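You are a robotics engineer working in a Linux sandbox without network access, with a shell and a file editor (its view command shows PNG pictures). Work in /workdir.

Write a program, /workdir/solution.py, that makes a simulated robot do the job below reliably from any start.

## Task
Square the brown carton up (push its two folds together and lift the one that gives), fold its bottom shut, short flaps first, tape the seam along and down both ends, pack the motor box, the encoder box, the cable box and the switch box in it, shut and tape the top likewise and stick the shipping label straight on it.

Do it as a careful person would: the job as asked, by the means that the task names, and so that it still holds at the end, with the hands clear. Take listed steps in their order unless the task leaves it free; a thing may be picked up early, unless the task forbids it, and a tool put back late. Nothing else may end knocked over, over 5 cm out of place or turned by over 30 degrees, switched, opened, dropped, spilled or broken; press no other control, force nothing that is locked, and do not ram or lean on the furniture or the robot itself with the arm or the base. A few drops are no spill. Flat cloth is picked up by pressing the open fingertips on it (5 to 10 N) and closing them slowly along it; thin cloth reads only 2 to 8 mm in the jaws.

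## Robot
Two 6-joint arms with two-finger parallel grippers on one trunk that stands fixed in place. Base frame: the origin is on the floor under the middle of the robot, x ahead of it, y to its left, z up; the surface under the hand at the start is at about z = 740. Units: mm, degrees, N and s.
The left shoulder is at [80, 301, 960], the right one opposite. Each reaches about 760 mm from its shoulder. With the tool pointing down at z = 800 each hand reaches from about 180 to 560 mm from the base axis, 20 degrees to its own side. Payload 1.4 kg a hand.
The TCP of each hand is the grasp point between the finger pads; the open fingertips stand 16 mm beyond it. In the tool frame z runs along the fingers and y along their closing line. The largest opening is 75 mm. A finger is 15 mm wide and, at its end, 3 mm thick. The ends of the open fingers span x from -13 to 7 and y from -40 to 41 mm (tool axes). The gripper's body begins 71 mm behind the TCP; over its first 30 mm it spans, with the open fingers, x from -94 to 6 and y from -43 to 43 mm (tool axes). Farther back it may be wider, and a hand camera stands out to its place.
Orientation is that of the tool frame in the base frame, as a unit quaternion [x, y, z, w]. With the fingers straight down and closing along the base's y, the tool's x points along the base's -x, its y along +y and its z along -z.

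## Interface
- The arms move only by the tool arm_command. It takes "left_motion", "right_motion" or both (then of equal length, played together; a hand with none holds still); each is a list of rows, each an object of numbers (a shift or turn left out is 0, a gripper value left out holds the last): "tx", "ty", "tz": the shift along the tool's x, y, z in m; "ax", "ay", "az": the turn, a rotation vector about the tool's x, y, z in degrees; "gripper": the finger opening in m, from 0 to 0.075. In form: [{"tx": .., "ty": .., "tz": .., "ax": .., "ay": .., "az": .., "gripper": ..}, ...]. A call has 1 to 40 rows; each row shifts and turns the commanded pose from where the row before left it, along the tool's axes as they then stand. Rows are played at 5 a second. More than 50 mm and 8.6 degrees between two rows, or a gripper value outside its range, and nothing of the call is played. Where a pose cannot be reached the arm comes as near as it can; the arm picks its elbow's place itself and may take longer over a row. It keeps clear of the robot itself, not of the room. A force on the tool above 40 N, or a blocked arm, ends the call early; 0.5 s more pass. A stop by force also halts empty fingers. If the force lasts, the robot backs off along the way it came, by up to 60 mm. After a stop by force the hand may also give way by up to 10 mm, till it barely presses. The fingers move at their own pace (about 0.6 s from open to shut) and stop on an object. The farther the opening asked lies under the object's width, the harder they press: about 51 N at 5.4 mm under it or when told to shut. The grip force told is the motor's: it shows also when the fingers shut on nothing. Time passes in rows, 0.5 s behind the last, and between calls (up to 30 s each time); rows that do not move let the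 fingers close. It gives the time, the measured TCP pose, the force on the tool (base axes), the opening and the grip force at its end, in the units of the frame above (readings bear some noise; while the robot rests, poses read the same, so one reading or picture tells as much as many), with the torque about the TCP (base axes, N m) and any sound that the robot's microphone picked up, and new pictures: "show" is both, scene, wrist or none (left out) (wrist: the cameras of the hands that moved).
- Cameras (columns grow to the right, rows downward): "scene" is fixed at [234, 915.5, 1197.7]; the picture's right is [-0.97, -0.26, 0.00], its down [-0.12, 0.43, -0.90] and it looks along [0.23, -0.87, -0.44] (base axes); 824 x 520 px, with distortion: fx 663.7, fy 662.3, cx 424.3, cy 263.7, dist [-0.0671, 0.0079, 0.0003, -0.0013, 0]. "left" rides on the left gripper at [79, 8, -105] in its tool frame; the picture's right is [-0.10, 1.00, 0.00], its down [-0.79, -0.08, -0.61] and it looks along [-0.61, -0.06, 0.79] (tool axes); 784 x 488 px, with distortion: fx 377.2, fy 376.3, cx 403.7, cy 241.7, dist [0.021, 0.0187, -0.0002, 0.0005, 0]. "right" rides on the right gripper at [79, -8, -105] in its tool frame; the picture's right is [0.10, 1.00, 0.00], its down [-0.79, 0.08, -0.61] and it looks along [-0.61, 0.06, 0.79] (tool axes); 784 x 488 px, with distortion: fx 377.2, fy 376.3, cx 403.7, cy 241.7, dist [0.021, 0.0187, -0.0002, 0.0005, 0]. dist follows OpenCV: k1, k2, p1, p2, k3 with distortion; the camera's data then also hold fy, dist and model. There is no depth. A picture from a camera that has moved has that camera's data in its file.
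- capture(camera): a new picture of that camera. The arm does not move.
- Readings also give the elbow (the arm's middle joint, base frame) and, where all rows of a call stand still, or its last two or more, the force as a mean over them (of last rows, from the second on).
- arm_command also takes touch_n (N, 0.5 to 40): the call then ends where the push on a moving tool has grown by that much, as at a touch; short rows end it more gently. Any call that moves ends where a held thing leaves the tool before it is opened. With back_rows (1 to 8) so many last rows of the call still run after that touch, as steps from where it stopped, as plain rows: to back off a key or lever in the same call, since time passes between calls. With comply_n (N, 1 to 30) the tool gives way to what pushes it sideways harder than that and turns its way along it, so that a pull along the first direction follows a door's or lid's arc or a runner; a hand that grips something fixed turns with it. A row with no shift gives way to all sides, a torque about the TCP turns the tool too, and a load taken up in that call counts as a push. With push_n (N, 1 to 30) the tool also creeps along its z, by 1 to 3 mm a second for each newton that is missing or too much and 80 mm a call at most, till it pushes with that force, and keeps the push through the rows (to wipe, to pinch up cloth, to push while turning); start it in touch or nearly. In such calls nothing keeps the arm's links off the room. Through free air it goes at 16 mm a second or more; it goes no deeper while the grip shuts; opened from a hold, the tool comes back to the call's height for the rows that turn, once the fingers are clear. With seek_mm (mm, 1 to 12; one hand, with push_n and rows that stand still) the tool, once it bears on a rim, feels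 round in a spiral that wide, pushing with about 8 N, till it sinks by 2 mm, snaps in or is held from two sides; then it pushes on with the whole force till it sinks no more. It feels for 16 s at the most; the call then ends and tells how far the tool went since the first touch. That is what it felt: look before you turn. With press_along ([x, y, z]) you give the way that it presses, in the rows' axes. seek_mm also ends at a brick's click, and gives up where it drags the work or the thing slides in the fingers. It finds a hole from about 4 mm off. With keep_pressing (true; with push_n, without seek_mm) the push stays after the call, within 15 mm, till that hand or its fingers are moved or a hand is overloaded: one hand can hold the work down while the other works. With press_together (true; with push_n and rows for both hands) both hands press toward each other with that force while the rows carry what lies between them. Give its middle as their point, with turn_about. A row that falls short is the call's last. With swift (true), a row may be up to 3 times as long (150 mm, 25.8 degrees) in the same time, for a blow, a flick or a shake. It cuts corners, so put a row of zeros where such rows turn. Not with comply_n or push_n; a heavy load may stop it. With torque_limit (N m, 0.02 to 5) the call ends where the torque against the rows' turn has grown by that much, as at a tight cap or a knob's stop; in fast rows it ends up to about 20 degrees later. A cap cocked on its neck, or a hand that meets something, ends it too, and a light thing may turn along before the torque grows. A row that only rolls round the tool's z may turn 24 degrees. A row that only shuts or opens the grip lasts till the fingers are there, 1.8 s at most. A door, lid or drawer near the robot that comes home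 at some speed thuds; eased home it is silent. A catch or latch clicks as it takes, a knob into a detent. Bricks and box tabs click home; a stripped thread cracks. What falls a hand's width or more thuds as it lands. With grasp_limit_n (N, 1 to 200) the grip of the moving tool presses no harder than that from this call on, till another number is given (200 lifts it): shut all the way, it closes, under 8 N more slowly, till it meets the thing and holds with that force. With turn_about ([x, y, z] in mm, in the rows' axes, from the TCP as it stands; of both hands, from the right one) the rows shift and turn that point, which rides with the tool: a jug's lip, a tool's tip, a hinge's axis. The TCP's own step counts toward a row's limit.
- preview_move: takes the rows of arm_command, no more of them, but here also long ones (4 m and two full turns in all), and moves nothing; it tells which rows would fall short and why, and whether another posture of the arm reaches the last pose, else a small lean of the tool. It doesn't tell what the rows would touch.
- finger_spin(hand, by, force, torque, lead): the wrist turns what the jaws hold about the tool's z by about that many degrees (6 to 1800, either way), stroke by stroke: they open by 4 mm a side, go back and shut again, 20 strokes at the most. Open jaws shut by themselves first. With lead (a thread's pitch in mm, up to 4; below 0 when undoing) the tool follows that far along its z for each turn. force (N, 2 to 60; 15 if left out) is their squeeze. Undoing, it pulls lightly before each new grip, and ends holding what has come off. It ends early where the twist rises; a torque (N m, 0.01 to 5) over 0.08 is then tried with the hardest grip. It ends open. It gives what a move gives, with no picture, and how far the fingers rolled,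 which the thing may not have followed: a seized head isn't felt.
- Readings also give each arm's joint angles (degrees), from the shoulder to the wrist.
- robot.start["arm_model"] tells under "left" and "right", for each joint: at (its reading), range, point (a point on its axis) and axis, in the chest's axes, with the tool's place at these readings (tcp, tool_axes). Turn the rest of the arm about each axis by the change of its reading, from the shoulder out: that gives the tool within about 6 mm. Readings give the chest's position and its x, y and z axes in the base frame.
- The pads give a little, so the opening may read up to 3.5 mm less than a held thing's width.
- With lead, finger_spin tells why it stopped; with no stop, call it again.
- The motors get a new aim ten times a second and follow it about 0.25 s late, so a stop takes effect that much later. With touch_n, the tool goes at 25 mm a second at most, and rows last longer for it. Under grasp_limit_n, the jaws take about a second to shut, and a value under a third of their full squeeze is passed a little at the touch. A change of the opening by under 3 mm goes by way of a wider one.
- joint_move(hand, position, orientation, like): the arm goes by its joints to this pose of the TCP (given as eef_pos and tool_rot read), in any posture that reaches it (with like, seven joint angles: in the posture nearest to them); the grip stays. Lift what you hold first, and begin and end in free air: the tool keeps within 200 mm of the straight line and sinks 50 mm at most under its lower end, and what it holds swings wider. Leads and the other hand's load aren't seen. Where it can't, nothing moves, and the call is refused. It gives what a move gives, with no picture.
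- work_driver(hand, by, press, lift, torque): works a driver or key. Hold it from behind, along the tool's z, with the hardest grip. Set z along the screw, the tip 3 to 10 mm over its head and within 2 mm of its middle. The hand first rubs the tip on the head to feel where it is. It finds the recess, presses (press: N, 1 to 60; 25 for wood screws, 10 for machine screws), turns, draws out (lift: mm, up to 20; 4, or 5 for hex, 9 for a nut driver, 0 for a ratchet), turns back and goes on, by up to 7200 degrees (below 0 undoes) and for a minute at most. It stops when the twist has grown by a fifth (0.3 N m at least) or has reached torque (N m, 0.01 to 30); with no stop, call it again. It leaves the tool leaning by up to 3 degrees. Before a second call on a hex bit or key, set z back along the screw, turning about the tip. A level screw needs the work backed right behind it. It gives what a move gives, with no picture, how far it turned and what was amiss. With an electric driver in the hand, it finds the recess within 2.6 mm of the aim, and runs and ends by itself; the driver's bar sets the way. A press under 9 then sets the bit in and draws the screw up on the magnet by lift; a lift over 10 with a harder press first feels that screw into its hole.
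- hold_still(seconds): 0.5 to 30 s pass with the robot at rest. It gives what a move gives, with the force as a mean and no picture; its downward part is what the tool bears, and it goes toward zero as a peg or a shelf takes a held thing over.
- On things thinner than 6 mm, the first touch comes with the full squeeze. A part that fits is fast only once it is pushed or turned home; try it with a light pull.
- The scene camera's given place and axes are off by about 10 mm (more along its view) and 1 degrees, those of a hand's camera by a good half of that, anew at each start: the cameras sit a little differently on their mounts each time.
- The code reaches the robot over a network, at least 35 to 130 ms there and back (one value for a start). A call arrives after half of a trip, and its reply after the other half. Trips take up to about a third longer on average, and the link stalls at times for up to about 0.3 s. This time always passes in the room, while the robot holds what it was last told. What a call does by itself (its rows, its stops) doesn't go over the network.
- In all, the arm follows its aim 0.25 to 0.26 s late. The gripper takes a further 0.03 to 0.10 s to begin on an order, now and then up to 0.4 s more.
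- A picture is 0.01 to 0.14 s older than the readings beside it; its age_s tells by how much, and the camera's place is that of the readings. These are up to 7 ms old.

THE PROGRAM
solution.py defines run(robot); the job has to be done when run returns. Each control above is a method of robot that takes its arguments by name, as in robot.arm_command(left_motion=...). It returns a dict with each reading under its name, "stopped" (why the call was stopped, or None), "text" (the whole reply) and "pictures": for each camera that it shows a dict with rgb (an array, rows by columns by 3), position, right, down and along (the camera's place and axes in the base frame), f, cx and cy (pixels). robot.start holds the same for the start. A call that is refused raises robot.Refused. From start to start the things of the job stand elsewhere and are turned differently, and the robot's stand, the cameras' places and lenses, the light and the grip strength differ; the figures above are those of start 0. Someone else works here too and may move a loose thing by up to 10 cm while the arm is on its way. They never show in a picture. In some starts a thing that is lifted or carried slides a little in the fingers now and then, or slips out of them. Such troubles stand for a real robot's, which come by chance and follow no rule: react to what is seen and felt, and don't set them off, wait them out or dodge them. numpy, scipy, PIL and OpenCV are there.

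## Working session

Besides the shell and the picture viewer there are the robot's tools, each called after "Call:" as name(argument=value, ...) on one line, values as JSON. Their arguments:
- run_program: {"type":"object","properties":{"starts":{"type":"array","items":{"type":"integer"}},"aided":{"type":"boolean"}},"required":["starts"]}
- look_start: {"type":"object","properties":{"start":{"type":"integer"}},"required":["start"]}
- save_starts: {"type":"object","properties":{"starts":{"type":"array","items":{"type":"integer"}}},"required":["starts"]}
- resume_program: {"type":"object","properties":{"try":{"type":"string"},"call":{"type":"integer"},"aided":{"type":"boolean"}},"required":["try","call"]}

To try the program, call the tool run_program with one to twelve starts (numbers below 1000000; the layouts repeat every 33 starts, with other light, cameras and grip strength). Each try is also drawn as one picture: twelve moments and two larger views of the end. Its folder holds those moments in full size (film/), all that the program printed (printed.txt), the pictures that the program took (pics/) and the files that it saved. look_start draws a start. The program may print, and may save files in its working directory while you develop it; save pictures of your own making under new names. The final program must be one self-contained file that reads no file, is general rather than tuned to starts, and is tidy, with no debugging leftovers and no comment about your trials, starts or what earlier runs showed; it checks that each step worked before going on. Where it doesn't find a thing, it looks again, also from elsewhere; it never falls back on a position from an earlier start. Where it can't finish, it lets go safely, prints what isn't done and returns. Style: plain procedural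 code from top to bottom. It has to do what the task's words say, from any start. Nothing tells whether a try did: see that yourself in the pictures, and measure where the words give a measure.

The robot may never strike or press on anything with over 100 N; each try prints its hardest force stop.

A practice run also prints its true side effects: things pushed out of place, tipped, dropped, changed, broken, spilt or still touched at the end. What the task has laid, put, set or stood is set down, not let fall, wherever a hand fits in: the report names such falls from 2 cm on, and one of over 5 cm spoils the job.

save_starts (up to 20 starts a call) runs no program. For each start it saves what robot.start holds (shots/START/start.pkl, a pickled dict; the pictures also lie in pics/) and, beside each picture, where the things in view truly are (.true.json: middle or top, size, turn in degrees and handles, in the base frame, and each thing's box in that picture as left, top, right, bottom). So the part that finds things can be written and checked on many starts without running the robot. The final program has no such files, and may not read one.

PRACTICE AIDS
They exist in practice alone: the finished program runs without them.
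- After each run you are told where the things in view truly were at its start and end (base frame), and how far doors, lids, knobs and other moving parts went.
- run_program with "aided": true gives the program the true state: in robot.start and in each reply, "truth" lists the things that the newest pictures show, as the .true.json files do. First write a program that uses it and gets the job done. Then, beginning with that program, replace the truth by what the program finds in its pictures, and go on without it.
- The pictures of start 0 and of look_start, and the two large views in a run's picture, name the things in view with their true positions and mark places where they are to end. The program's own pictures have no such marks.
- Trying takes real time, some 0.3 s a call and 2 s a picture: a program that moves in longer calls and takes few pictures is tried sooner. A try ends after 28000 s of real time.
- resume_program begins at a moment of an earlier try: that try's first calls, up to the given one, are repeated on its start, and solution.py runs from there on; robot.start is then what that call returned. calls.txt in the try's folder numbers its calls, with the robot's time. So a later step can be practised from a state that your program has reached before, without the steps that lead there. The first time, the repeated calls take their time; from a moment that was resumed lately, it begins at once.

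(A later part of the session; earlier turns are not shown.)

```bash
cd /workdir && cat src/tape.py && cat src/job.py
```

```text
# ---------------------------------------------------------------- tape gun
# The gun's own frame has its origin in the middle of the handle, x toward the roller and z up as it lies.

GUN_GRASP = vec(45, 0, -9)
TOOL_IN_GUN = turn(Y, -12) @ np.diag([1.0, -1.0, -1.0])
ROLLER = TOOL_IN_GUN.T @ (vec(235, -33.5, 0) - GUN_GRASP)
GUN_WEIGHT = (4.2 * Z, TOOL_IN_GUN.T @ (vec(110, 5, -3) - GUN_GRASP))
GUN_PARTS = np.array([(x, 0, 0, 18) for x in (-45, -15, 75, 195)] + [(230, -28, z, 18) for z in (-14, 14)]
                     + [(133 + x, 25.5 + y, 0, 32) for x in (-20, 20) for y in (-20, 20)])
GUN_BALLS = [(*TOOL_IN_GUN.T @ (part[:3] - GUN_GRASP), part[3]) for part in GUN_PARTS]
GUN_BLOCKS, ROLL, HANDLE_WIDTH = ("roll", "handle", "roller"), vec(133, 25.5, 0), 21.8


def over_handle(handle, yaw, height):
    """The pose for shifting the gun; it leans as the gun's first place calls for."""
    return handle + 16 * heading(yaw) + height * Z, leaning(yaw, np.interp(state["gun_at_first"][0][0], (250, 430), (-12, 12)))


def lying_gun_pose(handle, yaw, lift=0.0):
    frame = turn(Z, yaw)
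    return handle + (29 + lift) * Z + frame @ GUN_GRASP, frame @ TOOL_IN_GUN


def gun_path(goal, goal_yaw):
    """Places of the gun on its way to another one, turning about its roll."""
    handle, yaw = state["gun"]
    start, end = handle + turn(Z, yaw) @ ROLL, goal + turn(Z, goal_yaw) @ ROLL
    return [(start + t * (end - start) - turn(Z, yaw + t * (goal_yaw - yaw)) @ ROLL, yaw + t * (goal_yaw - yaw)) for t in np.linspace(0, 1, 6)]


def gun_points(handle, yaw):
    return (handle + 29 * Z + GUN_PARTS[:, :3] @ turn(Z, yaw).T)[None]


def gun_is_ready(handle, yaw):
    """Whether the gun, lying so, is out of the carton's way and can be taken up for taping."""
    roll = handle + turn(Z, yaw) @ ROLL
    return (roll[1] < -325 and gaps_to(state["needed"][1:], gun_points(handle, yaw), GUN_PARTS[:, 3]).min() > 0
            and fits("right", [lying_gun_pose(handle, yaw, lift) for lift in (0, 110, 170)], 60, GUN_BLOCKS, -4))


def gun_parking():
    """A place near the gun's own at which it is ready."""
    handle, yaw = state["gun"]
    roll = handle + turn(Z, yaw) @ ROLL
    options = [(abs(angle - 54) + np.hypot(dx, dy) / 3, angle, dx, dy) for angle in range(42, 71, 4)
               for dx in range(-100, 101, 20) for dy in (0, -15, -30, -50, -70)]
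    least = min(room_gaps(gun_points(handle, yaw), GUN_PARTS[:, 3], ("table", *GUN_BLOCKS)).min() - 1, 10)
    for _, angle, dx, dy in sorted(options):
        spot = vec(roll[0] + dx, min(roll[1], -338) + dy, TABLE)
        goal = spot - turn(Z, angle) @ ROLL
        safe = spot[1] > state["table_edge"] + 55 and spot[0] > state["gun_at_first"][0][0] + 25
        if (safe and all(gun_is_ready(goal + 8 * way * Y, angle + 3 * way) for way in (-1, 1))
                and all(room_gaps(gun_points(*place), GUN_PARTS[:, 3], ("table", *GUN_BLOCKS)).min() > least
                        and fits("right", [over_handle(*place, height) for height in (26, 130)], 66, GUN_BLOCKS, -4)
                        for place in gun_path(goal, angle))):
            return goal, angle
    raise Failed("there is no room for the tape gun")


def grasp_gun(hover, near, at_handle):
    swing(right=hover, grips={"right": 64})
    require_still_there(["right"], GUN_RED, "gun red", *state["gun"], "tape gun")
    move(speed=120, right=[near, at_handle])
    state["gun_touched"] = True
    grip(right=0)
    dev_note('gun width', opening("right"))
    state["gun_held"] = abs(opening("right") - HANDLE_WIDTH) < 3
    if not state["gun_held"]:
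        grip(right=64)
        raise Failed("the fingers missed the tape gun's handle")


def shift_gun(goal, goal_yaw):
    """Move and turn the gun as it lies on the table."""
    path = gun_path(goal, goal_yaw)
    grasp_gun(*(over_handle(*path[0], height) for height in (130, 45, 26)))
    try:
        state["load"]["right"] = (4.2 * Z, vec(-100, 0, 0))
        move(speed=110, spin=33, right=[over_handle(*place, 34) for place in path] + [over_handle(*path[-1], 28)])
        note_gun(goal, goal_yaw)
    finally:
        state["load"]["right"], state["gun_held"] = None, False
        move(right=(vec(*aim("right")[0][:2], TABLE + 26), aim("right")[1]))
        grip(right=64)
    move(right=over_handle(*path[-1], 130))


def take_gun():
    grasp_gun(*(lying_gun_pose(*state["gun"], lift) for lift in (110, 20, -2)))
    state["load"]["right"], state["carried"]["right"] = GUN_WEIGHT, GUN_BALLS
    for name in GUN_BLOCKS:
        del state["room"][name]
    move(speed=120, right=lying_gun_pose(*state["gun"], 170))


def holds_gun():
    return state["gun_held"] and opening("right") > HANDLE_WIDTH - 6


def lay_gun_down():
    handle, yaw = state["gun"]
    swing(right=lying_gun_pose(handle, yaw, 170))
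    move(speed=120, right=lying_gun_pose(handle, yaw, 16))
    move(speed=40, right=lying_gun_pose(handle, yaw, -1))
    state["load"]["right"] = None
    move(right=lying_gun_pose(handle, yaw, -2))
    try:
        grip(right=60)
    finally:
        state["carried"]["right"], state["gun_held"] = [], False
        note_gun(handle, yaw)
    move(right=lying_gun_pose(handle, yaw, 110))


def roller_pose(middle, yaw, top, along, height, lean, forward=0.0, down=0.0):
    """The gun upright over the seam, its roller so far along it from the middle and above the top, pushing."""
    t, a = -heading(yaw), np.radians(lean)
    x, y = -np.cos(a) * Z - np.sin(a) * t, np.sin(a) * Z - np.cos(a) * t
    R = np.column_stack([x, y, cross(x, y)]) @ TOOL_IN_GUN
    spot = middle + along * t + (top + height - TABLE) * Z + 0.7 * max(down, 0) * heading(yaw + 90)
    return pressing("right", at(spot, R, ROLLER), forward * t - down * Z, ROLLER)


def lay_tape(middle, yaw, top):
    """Roll one strip up the right wall, along the seam and down the left wall, while the left hand holds the flaps.

    Returns the stretches on which no tape was heard to run off the roll."""
    (u, v), bare = axes_of(yaw), []

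    def roll(*points, speed=50, stretch=None):
        state["heard"] = ""
        move(speed=speed, right=[roller_pose(middle, yaw, top, *point) for point in points])
        if stretch and "rip" not in state["heard"]:
            bare.append(stretch)
        spot = tip("right", ROLLER)
        dev_roll(points[-1], middle, yaw, top)
        return (middle - spot) @ u, spot[2] - top

    def steady(push=0.0, lift=0.0, aside=0.0):
        spot = middle + (top + 2 + lift - TABLE) * Z - 30 * u + (28 + aside) * v
        return pressing("left", at(spot, leaning(-90, 55, -42)), -push * (Z + 0.2 * u))

    swing(right=roller_pose(middle, yaw, top, -185, 40, 0))
    for push in (9.5, 11.5, 13):
        _, height = roll((-170, -62, 0), speed=130)
        wall, _ = roll((-136, -124 - height, 0, push), speed=70)
        _, height = roll((wall, -30, 0, push, -0.5))
        if "rip" in state["heard"]:
            break
        roll((wall - 12, -34, 0), speed=100)
    else:
        raise Failed("the tape does not take hold")
    roll((wall, -39 - height, 0, push, -0.5), stretch="the right end")
    dev('tape_up')
    along, _ = roll((wall - 6, -5, 0), (wall - 6, 22, 2), (wall + 11, 24, 4), speed=80)
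    roll((2 * (wall + 9) - along, 12, 4, 0, 9))
    dev('tape_over')
    roll((-28, 12, 9, 0, 9), speed=60, stretch="the right half of the seam")
    dev('tape_half')
    off = far_flap_pose(middle, yaw, top, 90, along=-60, gap=2)
    move(speed=100, left=[off, shifted(off, 20 * Z - 20 * u)])
    move(left=steady(lift=30, aside=75), grips={"left": 0})
    along, _ = roll((40, 12, 25, 0, 9), (95, 12, 38, 0, 9), speed=70, stretch="the left half of the seam")
    move(left=steady(lift=18))
    move(speed=60, left=steady(20))
    level = roll((95 + wall + 245 - along, 12, 42, 0, 9))[1] - 8
    dev('tape_edge')
    round_edge = ((247, 14), (259, 22), (275, 17), (275, -15))
    _, height = roll(*((wall + along, level + height, 44) for along, height in round_edge), speed=80)
    roll((wall + 270, 2 * level - 32 - height, 47, -8))
    dev('tape_wall')
    roll((wall + 270, level - 65, 46, -8), stretch="the left end")
    dev('tape_end')
    roll((wall + 272, -58, 45), (165, -54, 38), (195, -42, 29), (228, -22, 19), speed=100)
    dev('tape_cut')
    move(left=[steady(), steady(lift=40, aside=40)])
    return bare


# ---------------------------------------------------------------- the job

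TRIES = 6


def station(xs, y, yaw, along, half_width):
    """The first of these places at which the carton, reaching so far along itself, keeps clear of the instruction board."""
    rim = block(np.linspace(*along, 15), np.linspace(-half_width, half_width, 9), (20,))
    x = next((x for x in xs if gaps_to([state["room"]["board", 0]], placed(rim, (x, y, yaw))[None], 0).min() > 12), xs[-1])
    return vec(x, y, TABLE)


def plan_room():
    """Choose where the carton is to lie and stand, and note which part of the table it and the hands need."""
    middle, yaw = state["planned_for"] = state["carton"]
    square = station(np.arange(np.clip(middle[0] - 45, 400, 420), 355, -5), 20, SQUARE_YAW, (-150, 260), 136)
    state.update(square=square, flat=square - 55 * Y)
    for end, x in (("bottom", 405), ("top", 430)):
        state[end] = station(np.arange(x, x - 35, -5), -10, TAPING_YAW, (-124, 124), 89)
    state["needed"] = [(vec(600, -200, 0), 0, 500, 375, 900), (square + vec(25, 135, 0), 0, 65, 140, 900),
                       (state["flat"], SQUARE_YAW, 216, 146, 900), (state["flat"] + 15 * X, SQUARE_YAW, 262, 45, 900)]
    state["needed"] += [(middle + t * (state["flat"] - middle), yaw + t * (SQUARE_YAW - yaw), 205 + 8 * t, 134 + 8 * t, 900)
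                        for t in np.linspace(0, 1, 6)]


def make_gun_ready():
    for _ in range(3):
        find_gun(state["room"]["roll"][0])
        dev_gun()
        if gun_is_ready(*state["gun"]):
            return
        shift_gun(*gun_parking())
    raise Failed("the tape gun does not stay where it is put")


def put_gun_back():
    goal, goal_yaw = state["gun_at_first"]
    for _ in range(3):
        find_gun(state["room"]["roll"][0])
        dev_gun()
        if np.linalg.norm(state["gun"][0] - goal) < 20 and abs(state["gun"][1] - goal_yaw) < 10:
            return
        shift_gun(goal, goal_yaw)
    raise Failed("the tape gun does not stay where it is put")


def make_room():
    """Move the tape gun and the boxes out of the way of the carton."""
    plan_room()
    find_lost_boxes()
    rest("left")
    make_gun_ready()
    rest("right")
    for _ in range(12):
        names = [name for name in BOX_SIZE if in_the_way(name, *state["room"][name][:2])]
        if not names:
            return
        move_a_box(names)
    raise Failed("the boxes are still in the way")


def bring_flat():
    """Drag the flat carton to where both hands can push hard on its folds."""
    for off, turned in ((18, 5), (25, 7), (35, 9)):
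        middle, yaw = carton(*OPENINGS)
        if OPENINGS[state["stage"]] > 10 or np.linalg.norm(middle - state["flat"]) < off and abs(yaw - SQUARE_YAW) < turned:
            return
        if np.linalg.norm(middle - state["planned_for"][0]) > 40:
            make_room()
        drag_flat(middle, yaw, state["flat"])
        note_carton(state["stage"], state["flat"], SQUARE_YAW)
        state["planned_for"] = state["carton"]
    raise Failed("the flat carton does not follow the fingers")


def square_up():
    bring_flat()
    (middle, yaw), angle = state["carton"], OPENINGS[state["stage"]]
    if state["stage"] == "a tube":
        return
    fold = take_folds(middle, yaw, angle)
    if angle < 10:
        crack_open(fold, yaw)
    raise_walls(fold, yaw, angle if angle > 10 else 45)
    note_carton("a tube", vec(*fold[:2], TABLE) + LONG / 2 * heading(yaw), yaw)
    carton(*OPENINGS)
    require(state["stage"] == "a tube", "the carton did not stay square")


def bring_to(station_name, slack=1.0):
    """Slide the carton to a station, held a little under its top."""
    goal, goal_yaw = state[station_name], SQUARE_YAW if station_name == "square" else TAPING_YAW
    off, turned = slack * (vec(25, 6) if station_name == "square" else vec(14, 3.5))
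    height = (UPRIGHT_TOP if state["stage"].endswith("top") else INVERTED_TOP) - 38
    for _ in range(4):
        middle, yaw = carton()
        if np.linalg.norm(middle - goal) < off and abs(yaw - goal_yaw) < turned:
            return
        slide(middle, yaw, goal, goal_yaw, height, *((1.5, 9) if state["packed"] else (0.7, 6)))
        note_carton(state["stage"], goal, goal_yaw)
    raise Failed("the carton does not go where it is pushed")


def turn_over(before, after, below, ahead, grasp):
    carton(before, after)
    if state["stage"] == before:
        bring_to("square", slack=1.45)
        quarter_turn(*state["carton"], below, ahead, grasp)
        note_carton(after, state["square"], SQUARE_YAW)
        carton()


def fold_short(end, top):
    bring_to("square")
    fold_short_flaps(*carton(), top, end == "top")
    note_carton(f"half shut at the {end}", *state["carton"])
    require(not flaps_stand(find_carton(state["stage"]), end, "open", "half shut"), "a short flap sprang back up")


def shut_and_tape(end, top):
    half_shut, shut = f"half shut at the {end}", f"shut at the {end}"
    if state["taped"] != end:
        carton(half_shut, shut)
        if state["jammed"]:
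            fold_short(end, top)
        make_gun_ready()
        bring_to(end)
        fold_long_flaps(*carton(), top, end == "top")
        note_carton(shut, *state["carton"])
        find_carton(shut, sides=["right"])
        take_gun()
        bare = lay_tape(*state["carton"], top)
        require(not bare, "no tape went on " + " and ".join(bare))
        state["taped"] = end
        rest("left")
        lay_gun_down()
    if flaps_stand(find_carton(shut), end, "half shut", "shut"):
        state["taped"] = None
        raise Failed("the tape does not hold the flaps")


def pack(name):
    bring_to("square")
    rest("right")
    find_lost_boxes()
    for _ in range(8):
        if name in state["packed"]:
            return
        taking = best_grasp(name, *state["room"][name][:2], PACKING_GRASPS)
        if taking is None:
            move_a_box([name])
        elif pick_box(name, *taking):
            lower_into_carton(name, taking[1])
            note_carton(state["stage"], *state["carton"])
    raise Failed(f"the {name} cannot be taken up")


JOB = [("finding the things", survey), ("making room", make_room), ("squaring the carton", square_up),
       ("turning its bottom up", turn_over, "a tube", "open at the bottom", 89, 136, (10, 0)),
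       ("folding the short bottom flaps", fold_short, "bottom", INVERTED_TOP),
       ("shutting and taping the bottom", shut_and_tape, "bottom", INVERTED_TOP),
       ("sliding the carton back", bring_to, "square"),
       ("turning it on its side", turn_over, "shut at the bottom", "lying on its side", 136, 89, (0, 0)),
       ("turning it upright", turn_over, "lying on its side", "open at the top", 89, 54, (-24, 8)),
       *((f"packing the {name}", pack, name) for name in BOX_SIZE),
       ("folding the short top flaps", fold_short, "top", UPRIGHT_TOP),
       ("shutting and taping the top", shut_and_tape, "top", UPRIGHT_TOP),
       ("putting the tape gun back", put_gun_back), ("sliding the carton back", bring_to, "square"),
       ("taking the label", take_label), ("laying it on the carton", lay_label), ("pressing it down", press_label),
       ("clearing the hands", rest)]


def let_go():
    """Take the hands out of the way and put down what they hold."""
    state["seen"] = False
    if state["box"] and not holds_box():
        state["box"], state["carried"]["left"], state["lost_at"] = None, [], vec(*tip("left")[:2], TABLE)
    if state["gun_held"] and not holds_gun():
        state["gun_held"], state["carried"]["right"], state["load"]["right"] = False, [], None
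        note_gun(*state["gun"])
    get_clear()
    with suppress(Failed):
        if state["gun_held"]:
            lay_gun_down()
        if state["box"]:
            set_box_down(*state["box"])


def persist(step, *arguments):
    for _ in range(TRIES):
        try:
            step(*arguments)
            return True
        except Exception as trouble:
            print(f"Trouble: {trouble}.")
            let_go()
    return False


def run(robot):
    begin(robot)
    for k, (_, *step) in enumerate(JOB):
        if not persist(*step):
            print("Not done: " + "; ".join(name for name, *_ in JOB[k:]) + ".")
            return
    print("The carton is packed, taped and labelled.")
```

```bash
cd /workdir && cat src/motion.py
```

```text
from contextlib import suppress

import cv2
import numpy as np
from scipy.spatial.transform import Rotation

# ---------------------------------------------------------------- geometry

X, Y, Z = np.eye(3)
DOWN = np.diag([-1.0, 1.0, -1.0])
TABLE = 740.0
SIDES = ("left", "right")
SIGN = {"left": 1.0, "right": -1.0}
OTHER = {"left": "right", "right": "left"}


class Failed(Exception):
    """A step of the job did not work."""


class OutOfReach(Failed):
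    """The robot cut a move short to keep clear of itself."""


def require(condition, trouble):
    if not condition:
        raise Failed(trouble)


def vec(*values):
    return np.array(values, float)


def unit(v):
    return v / np.linalg.norm(v)


def from_rotvec(degrees):
    return cv2.Rodrigues(np.radians(degrees))[0]


def turn(axis, degrees):
    return from_rotvec(axis * degrees)


def rotvec(R):
    return np.degrees(Rotation.from_matrix(R).as_rotvec())


def cross(a, b):
    return vec(a[1] * b[2] - a[2] * b[1], a[2] * b[0] - a[0] * b[2], a[0] * b[1] - a[1] * b[0])


def heading(degrees):
    return vec(np.cos(np.radians(degrees)), np.sin(np.radians(degrees)), 0)


def bearing(v):
    return np.degrees(np.arctan2(v[1], v[0]))


def wrap(degrees, period=360.0):
    return (degrees + period / 2) % period - period / 2


def tool(along, camera_side):
    """Tool orientation with the fingers along one direction and the camera toward another."""
    z = unit(np.asarray(along, float))
    x = unit(camera_side - z * np.dot(camera_side, z))
    return np.column_stack([x, cross(z, x), z])


def leaning(azimuth, tilt, roll=0):
    """Tool orientation with the fingers tilted from straight down toward an azimuth, the camera under them."""
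    return turn(Z, azimuth) @ turn(Y, -tilt) @ DOWN @ turn(Z, roll)


def shifted(pose, shift):
    return pose[0] + shift, pose[1]


def at(point, R, local=(0, 0, 13)):
    """The tool pose that puts a point given in the tool frame on a point of the room."""
    return np.asarray(point, float) - R @ np.asarray(local, float), R


# ---------------------------------------------------------------- arm model

SHOULDER = {"left": vec(60, 300, 960), "right": vec(60, -300, 960)}
UPPER_ARM, FOREARM, FOREARM_BEND, WRIST_LINK, HAND, TCP_OFFSET = 264.0, 252.2, 13.75, 74.0, 166.3, 44.0
FINGERTIP = vec(0, 0, 13)
JOINT_LOW = vec(-148, -88, 16, -88, -88, -118)
JOINT_HIGH = vec(148, 118, 175, 88, 88, 118)
JOINT_STIFFNESS = vec(80, 80, 80, 10, 10, 10)  # N m per radian
JOINT_SAG = vec(0, 0.11, 0.05, 0.55, 0.55, 0)  # degrees per N m that the motors do not read
# An arm's errors: the zeros of its joints, the place of its shoulder, its sag, and its camera's place and turn.
ZEROS, SEAT, SAG, CAMERA_PLACE, CAMERA_TURN = slice(0, 6), slice(6, 9), 9, slice(10, 13), slice(13, 16)

state = {}


def shoulder_of(side):
    return SHOULDER[side] + state["errors"][side][SEAT]


def unread(q, errors):
    """How much farther the joints have turned than their motors read."""
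    upper, fore, slope, yaw = np.radians((q[1], q[1] + q[2] - FOREARM_BEND, q[1] + q[2] + q[3], q[4]))
    wrist = (0.8 + 0.63 * np.cos(yaw)) * np.sin(slope)
    elbow = wrist + 4.45 * np.sin(fore)
    weight = vec(0, elbow + 7.25 * np.sin(upper), elbow, wrist, 0.63 * np.cos(slope) * np.sin(yaw), 0)
    return errors[ZEROS] + (1 + errors[SAG]) * JOINT_SAG * weight


def joints_for(side, p, R):
    """Azimuth, shoulder, elbow, pitch, yaw and roll for a tool pose; the elbow goes under its limit out of reach."""
    w = p - HAND * R[:, 2] - TCP_OFFSET * R[:, 0] - shoulder_of(side)
    azimuth = bearing(w)
    out, across, z = heading(azimuth), heading(azimuth + 90), R[:, 2]
    slope = (np.arctan2(z @ out, z[2]) + np.pi / 4) % (2 * np.pi) - np.pi / 4
    x0 = cross(across, np.sin(slope) * out + np.cos(slope) * Z)
    roll = np.arctan2(R[:, 0] @ cross(z, x0), R[:, 0] @ x0)
    a = w @ out - 20 - WRIST_LINK * np.sin(slope)
    b = w[2] - WRIST_LINK * np.cos(slope)
    c = (a * a + b * b - UPPER_ARM ** 2 - FOREARM ** 2) / (2 * UPPER_ARM * FOREARM)
    bend = np.arccos(np.clip(c, -1, 1))
    shoulder = np.degrees(np.arctan2(a, b) - np.arctan2(FOREARM * np.sin(bend), UPPER_ARM + FOREARM * np.cos(bend)))
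    elbow = np.degrees(bend) + FOREARM_BEND
    return vec(azimuth, shoulder, elbow - 100 * max(c - 1, 0), np.degrees(slope) - shoulder - elbow,
               np.degrees(np.arcsin(np.clip(z @ across, -1, 1))), np.degrees(roll))


def pose_for(side, q):
    def link(angle):
        return np.sin(np.radians(angle)) * heading(q[0]) + np.cos(np.radians(angle)) * Z

    slope = q[1] + q[2] + q[3]
    w = (shoulder_of(side) + 20 * heading(q[0]) + UPPER_ARM * link(q[1])
         + FOREARM * link(q[1] + q[2] - FOREARM_BEND) + WRIST_LINK * link(slope))
    R = turn(Z, q[0]) @ turn(Y, slope) @ turn(X, -q[4]) @ turn(Z, q[5])
    return w + HAND * R[:, 2] + TCP_OFFSET * R[:, 0], R


def margin(side, p, R):
    """Degrees that the tightest joint has left at a tool pose; negative out of reach."""
    q = joints_for(side, p, R) - state["errors"][side][ZEROS]
    return min((q - JOINT_LOW).min(), (JOINT_HIGH - q).min())


def give(side, q, push, local):
    """How far the joints give, in degrees, when a point of the tool pushes with a force."""
    places = [p + R @ local for p, R in (pose_for(side, q + step) for step in np.r_[np.zeros((1, 6)), 0.01 * np.eye(6)])]
    torques = (np.array(places[1:]) - places[0]) @ push / 1000 / np.radians(0.01)
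    return np.degrees(torques / JOINT_STIFFNESS)


def pressing(side, pose, push, local=FINGERTIP):
    """The pose to ask of the soft arm so that it stands at this pose while a point of the tool pushes with a force."""
    check_reach(side, [pose])
    q = joints_for(side, *pose)
    return pose_for(side, q + give(side, q, push, local))


# ---------------------------------------------------------------- motion

def read_pose(side):
    r = state["reading"]
    return np.array(r[side + "_eef_pos"], float), Rotation.from_quat(r[side + "_tool_rot"]).as_matrix()


def read_joints(side):
    a, s = state["reading"][side + "_joint angles"], SIGN[side]
    return vec(-s * a[0], a[1], a[3], a[4], s * (a[5] - 90), -s * a[6])


def measured(side):
    """Where the tool truly is: the motors' readings, corrected by the calibration."""
    q = read_joints(side)
    return pose_for(side, q + unread(q, state["errors"][side]))


def resync(side):
    state["aim"][side], state["sent"][side] = measured(side), read_pose(side)


def opening(side):
    return state["reading"][side + "_gripper_width"]


def force(side):
    r = state["reading"]
    return np.array(r.get(side + "_mean force", r[side + "_wrist_force"]), float)


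def aim(side):
    return state["aim"][side]


def camera_axes(shot):
    return np.column_stack([shot["right"], shot["down"], shot["along"]])


def begin(robot):
    state.update(robot=robot, reading=robot.start, aim={}, sent={}, room={}, mount={}, load=dict.fromkeys(SIDES),
                 errors={side: np.zeros(16) for side in SIDES}, carried={side: [] for side in SIDES},
                 greys={side: [] for side in SIDES}, heard="", size={}, box=None, packed=[], tried=[], jumbled=False, jammed=False,
                 gun_held=False, gun_touched=False, taped=None)
    for side in SIDES:
        resync(side)
        (p, R), shot = pose_for(side, read_joints(side)), robot.start["pictures"][side]
        state["mount"][side] = R.T @ (shot["position"] - p), R.T @ camera_axes(shot)


def between(a, b, t):
    return a[0] + t * (b[0] - a[0]), a[1] @ from_rotvec(t * rotvec(a[1].T @ b[1]))


def check_reach(side, poses):
    for p, R in poses:
        require(margin(side, p, R) > -6, f"the {side} hand cannot reach {np.round(p)}")


def command_for(side, pose):
    """What to ask of the motors for a true tool pose, given the load in the hand and the calibration."""
    q, errors = joints_for(side, *pose), state["errors"][side]
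    if state["load"][side]:
        q = q + give(side, q, *state["load"][side])
    return shifted(pose_for(side, np.clip(q - unread(q, errors), JOINT_LOW, JOINT_HIGH)), -errors[SEAT])


def step_between(a, b):
    return np.r_[a[1].T @ (b[0] - a[0]) / 1000, rotvec(a[1].T @ b[1])]


def order(control, **arguments):
    """Work a control of the robot; returns why it fell short, or None."""
    try:
        reply = state["reading"] = control(**arguments)
    except state["robot"].Refused as why:
        return Failed(f"a move was refused: {why}")
    state["heard"] += reply.get("heard") or ""
    if reply["stopped"]:
        return Failed(f"a move was stopped: {reply['stopped']}")
    return OutOfReach("an arm could not go where it was sent") if "out of reach" in reply["text"] else None


def play(paths, grips=None, grip_at=0.0, **options):
    """Play one pose per row for each hand in paths."""
    for side, path in paths.items():
        check_reach(side, path)
    rows = {side: [] for side in paths}
    for poses in zip(*paths.values()):
        legs = {side: (state["sent"][side], command_for(side, pose)) for side, pose in zip(paths, poses)}
        steps = [step_between(*leg) for leg in legs.values()]
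        parts = 1 + int(max(max(np.linalg.norm(s[:3]) / 0.0495, np.linalg.norm(s[3:]) / 8.5) for s in steps))
        for (side, (a, b)), pose in zip(legs.items(), poses):
            for k in range(parts):
                step = step_between(between(a, b, k / parts), between(a, b, (k + 1) / parts))
                rows[side].append(dict(zip(("tx", "ty", "tz", "ax", "ay", "az"), map(float, step))))
            state["aim"][side], state["sent"][side] = pose, b
    for side, width in (grips or {}).items():
        rows[side][int(grip_at * len(rows[side]))]["gripper"] = float(np.clip(width, 0, 75)) / 1000
    for first in range(0, len(rows[side]), 40):
        motions = {side + "_motion": rows[side][first:first + 40] for side in rows}
        trouble = order(state["robot"].arm_command, **motions, **options)
        if trouble:
            for side in paths:
                resync(side)
            raise trouble


def move(speed=200, spin=39, grips=None, **arguments):
    """Move hands in straight lines through their waypoints, in step; speed in mm/s, spin in degrees/s."""
    ways = {side: arguments.pop(side) for side in SIDES if side in arguments}
    ways = {side: [aim(side)] + (way if isinstance(way, list) else [way]) for side, way in ways.items()}
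    paths = {side: [] for side in ways}
    for k in range(1, max(map(len, ways.values()))):
        legs = {side: (way[min(k - 1, len(way) - 1)], way[min(k, len(way) - 1)]) for side, way in ways.items()}
        seconds = max(max(np.linalg.norm(b[0] - a[0]) / speed, np.linalg.norm(rotvec(a[1].T @ b[1])) / spin)
                      for a, b in legs.values())
        count = max(1, int(np.ceil(seconds * 5)))
        for side, (a, b) in legs.items():
            paths[side] += [between(a, b, (i + 1) / count) for i in range(count)]
    play(paths, grips, **arguments)


def grip(rows=1, **widths):
    options = {key: widths.pop(key) for key in list(widths) if key not in SIDES}
    play({side: [aim(side)] * rows for side in widths}, widths, **options)


def both(poses):
    """Waypoints for move, from a list of poses by hand."""
    return {side: [pose[side] for pose in poses] for side in poses[0]}


def wait(seconds):
    order(state["robot"].hold_still, seconds=seconds)


def tip(side, local=FINGERTIP):
    p, R = measured(side)
    return p + R @ local


def picture(camera):
    return state["robot"].capture(camera=camera)["pictures"][camera]


# ---------------------------------------------------------------- free paths
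# Arms, hands and what they carry are sets of balls (x, y, z, radius); the things in the room are upright blocks.

FINGER_BALLS = [(-4, 0, 6, 10), (-3, 3, -12, 11), (-26, 3, -14, 11), (-4, 6, -32, 13), (-26, 6, -32, 13), (-46, 6, -34, 12),
                (-6, 8, -54, 15), (-36, 8, -54, 15), (-64, 8, -55, 14)]
HAND_BALLS = ([(x, y, -86, 21) for x in (-10, -44, -78) for y in (-27, 0, 27)] + [(-44, 0, z, 33) for z in (-120, -150, -180)]
              + [(84, 0, -112, 28), (50, 0, -120, 11), (20, 0, -127, 11)])
REST = {"left": (vec(290, 330, 1040), leaning(-25, 25)), "right": (vec(290, -330, 1040), leaning(25, 25))}
FIXTURES = {"table": (vec(500, 0, 0), 0, 600, 900, TABLE), "platform": (vec(0, 0, 0), 0, 166, 430, 875),
            **{side + " shoulder": (SHOULDER[side], 0, 52, 52, 1000) for side in SIDES}}


def body(side, joints, widths):
    """The balls of one arm for each row of joint angles and finger openings."""
    a = np.radians(joints)
    slope = a[:, 1] + a[:, 2] + a[:, 3]

    def link(angle):
        return np.column_stack([np.sin(angle) * np.cos(a[:, 0]), np.sin(angle) * np.sin(a[:, 0]), np.cos(angle)])

    shoulder = shoulder_of(side) + 20 * link(np.full(len(a), np.pi / 2))
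    elbow = shoulder + UPPER_ARM * link(a[:, 1])
    bend = elbow + FOREARM * link(a[:, 1] + a[:, 2] - np.radians(FOREARM_BEND))
    wrist = bend + WRIST_LINK * link(slope)
    links = ([shoulder + t * (elbow - shoulder) for t in (0.5, 0.75, 1)]
             + [bend - back * link(a[:, 1] + a[:, 2]) for back in range(0, 246, 35)]
             + [(bend + wrist) / 2] + [wrist + out * link(slope - np.pi / 2) for out in (0, 25, 50, 72)])
    R = (Rotation.from_euler("ZYX", np.column_stack([a[:, 0], slope, -a[:, 4]])) * Rotation.from_rotvec(a[:, 5:] * Z)).as_matrix()
    hand = np.array([(x, s * y, z, r) for x, y, z, r in FINGER_BALLS for s in (1, -1)] + HAND_BALLS + state["carried"][side], float)
    spread = np.r_[np.tile((0.5, -0.5), len(FINGER_BALLS)), np.zeros(len(hand) - 2 * len(FINGER_BALLS))]
    local = hand[:, :3] + vec(TCP_OFFSET, 0, HAND) + np.outer(widths, spread)[..., None] * Y
    placed = wrist[:, None] + local @ R.transpose(0, 2, 1)
    return np.concatenate([placed, np.stack(links, 1)], 1), np.r_[hand[:, 3], [38] * 12, [33] * 4]


def gaps_to(blocks, points, radii):
    """For each row of balls, how far it stays from each block (middle, yaw, half length, half width, top)."""
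    gaps = []
    for middle, yaw, half_length, half_width, top in blocks:
        d = points - middle
        over = np.stack([abs(d @ heading(yaw)) - half_length, abs(d @ heading(yaw + 90)) - half_width, points[..., 2] - top])
        gaps.append((np.linalg.norm(np.maximum(over, 0), axis=0) + np.minimum(over.max(0), 0) - radii).min(1))
    return np.column_stack(gaps)


def room_gaps(points, radii, ignore=()):
    return gaps_to([block for name, block in {**FIXTURES, **state["room"]}.items() if name not in ignore], points, radii)


def fits(side, poses, width, ignore=(), gap=-2.0):
    """Whether a hand reaches all these poses without touching anything but the things named."""
    if any(margin(side, *pose) < 2 for pose in poses):
        return False
    joints = np.array([joints_for(side, *pose) for pose in poses])
    return room_gaps(*body(side, joints, np.full(len(poses), width)), ignore).min() > gap


def gaps_along(joints, widths, moving):
    bodies = {side: body(side, joints[side], widths[side]) for side in SIDES}
    (a, ra), (b, rb) = bodies.values()
    squares = (a * a).sum(2)[:, :, None] + (b * b).sum(2)[:, None] - 2 * a @ b.transpose(0, 2, 1)
    between_arms = (np.sqrt(np.maximum(squares, 0)) - ra[:, None] - rb).min((1, 2))
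    return np.column_stack([between_arms] + [room_gaps(*bodies[side]) for side in moving])


def free_path(ends, widths, moving, clearance=24.0):
    """Joint angles from start to goal for both arms, bent by a random search till they clear the room and each other."""
    t = np.linspace(0, 1, 41)
    waves = np.sin(np.pi * np.outer(t, (1, 2, 3)))

    def path(bends):
        joints = {side: a + np.outer(t, b - a) for side, (a, b) in ends.items()}
        for side, bend in zip(moving, bends):
            low, high = JOINT_LOW + state["errors"][side][ZEROS] + 1, JOINT_HIGH + state["errors"][side][ZEROS] - 1
            joints[side] = np.clip(joints[side] + waves @ bend, np.minimum(low, joints[side]), np.maximum(high, joints[side]))
        return joints

    bends = np.zeros((len(moving), 3, 6))
    gaps = gaps_along(path(bends), widths, moving)
    needed = np.minimum(clearance, np.minimum(gaps[0] - 2 + 60 * t[:, None], gaps[-1] - 2 + 60 * (1 - t[:, None])))

    def judge(bends):
        joints = path(bends)
        lack = np.maximum(needed - gaps_along(joints, widths, moving), 0)
        return lack.sum() + 0.03 * sum(np.linalg.norm(np.diff(joints[side], axis=0), axis=1).sum() for side in moving), lack.max()

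    (best, lack), random, spare = judge(bends), np.random.default_rng(0), 0
    for _ in range(2500):
        if lack < 1 and spare <= 0:
            break
        trial = bends * random.choice((1, 1, 0.9)) + (random.normal(size=bends.shape) * random.choice((2, 6, 18))
                                                      * (random.random(bends.shape) < 0.3) / vec(1, 2, 3)[:, None])
        spare = 80 if lack >= 1 else spare - 1
        cost, trial_lack = judge(trial)
        if cost < best:
            bends, best, lack = trial, cost, trial_lack
    require(lack < clearance - 4, "no free path for the arms")
    return path(bends)


def swing(grips=None, **goals):
    """Move hands to their goals on a path that keeps clear of everything."""
    for side, goal in goals.items():
        check_reach(side, [goal])
    starts = {side: joints_for(side, *(aim(side) if side in goals else measured(side))) for side in SIDES}
    ends = {side: (starts[side], joints_for(side, *goals[side]) if side in goals else starts[side]) for side in SIDES}
    widths = {side: (opening(side), (grips or {}).get(side, opening(side))) for side in SIDES}
    widths = {side: np.repeat((a, max(a, b), b), (12, 25, 4)) for side, (a, b) in widths.items()}
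    joints = free_path(ends, widths, list(goals))
    ways = {side: [aim(side)] + [pose_for(side, q) for q in joints[side][1:-1]] + [goals[side]] for side in goals}
    rows = [0]
    for k in range(1, 40):
        steps = [step_between(way[rows[-1]], way[k + 1]) for way in ways.values()]
        turned = max(abs(joints[side][k + 1] - joints[side][rows[-1]]).max() for side in ways)
        if turned > 11 or any(np.linalg.norm(s[:3]) > 0.046 or np.linalg.norm(s[3:]) > 8 for s in steps):
            rows.append(k)
    play({side: [way[k] for k in rows[1:] + [40]] for side, way in ways.items()}, grips, grip_at=0.35)


def rest(*sides):
    swing(**{side: REST[side] for side in sides or SIDES})


def settle(side):
    """The pose that the motors aim at drifts, and after a stop it is known only roughly; name it to them anew."""
    p, R = state["sent"][side]
    order(state["robot"].joint_move, hand=side, position=p.tolist(), orientation=Rotation.from_matrix(R).as_quat().tolist(),
          like=state["reading"][side + "_joint angles"])


def get_clear():
    """Draw both hands back and up from whatever they may touch."""
    state["aim"] = {side: measured(side) for side in SIDES}
    for back, up in ((25, 10), (25, 45), (0, 60)):
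        poses = {side: (p - back * (not state["carried"][side]) * R[:, 2] + up * Z, R) for side, (p, R) in state["aim"].items()}
        poses = {side: pose if pose[0][2] < 1080 and margin(side, *pose) > 0 else aim(side) for side, pose in poses.items()}
        with suppress(Failed):
            move(speed=120, **poses)
    for side in SIDES:
        with suppress(Failed):
            rest(side)
            settle(side)
```

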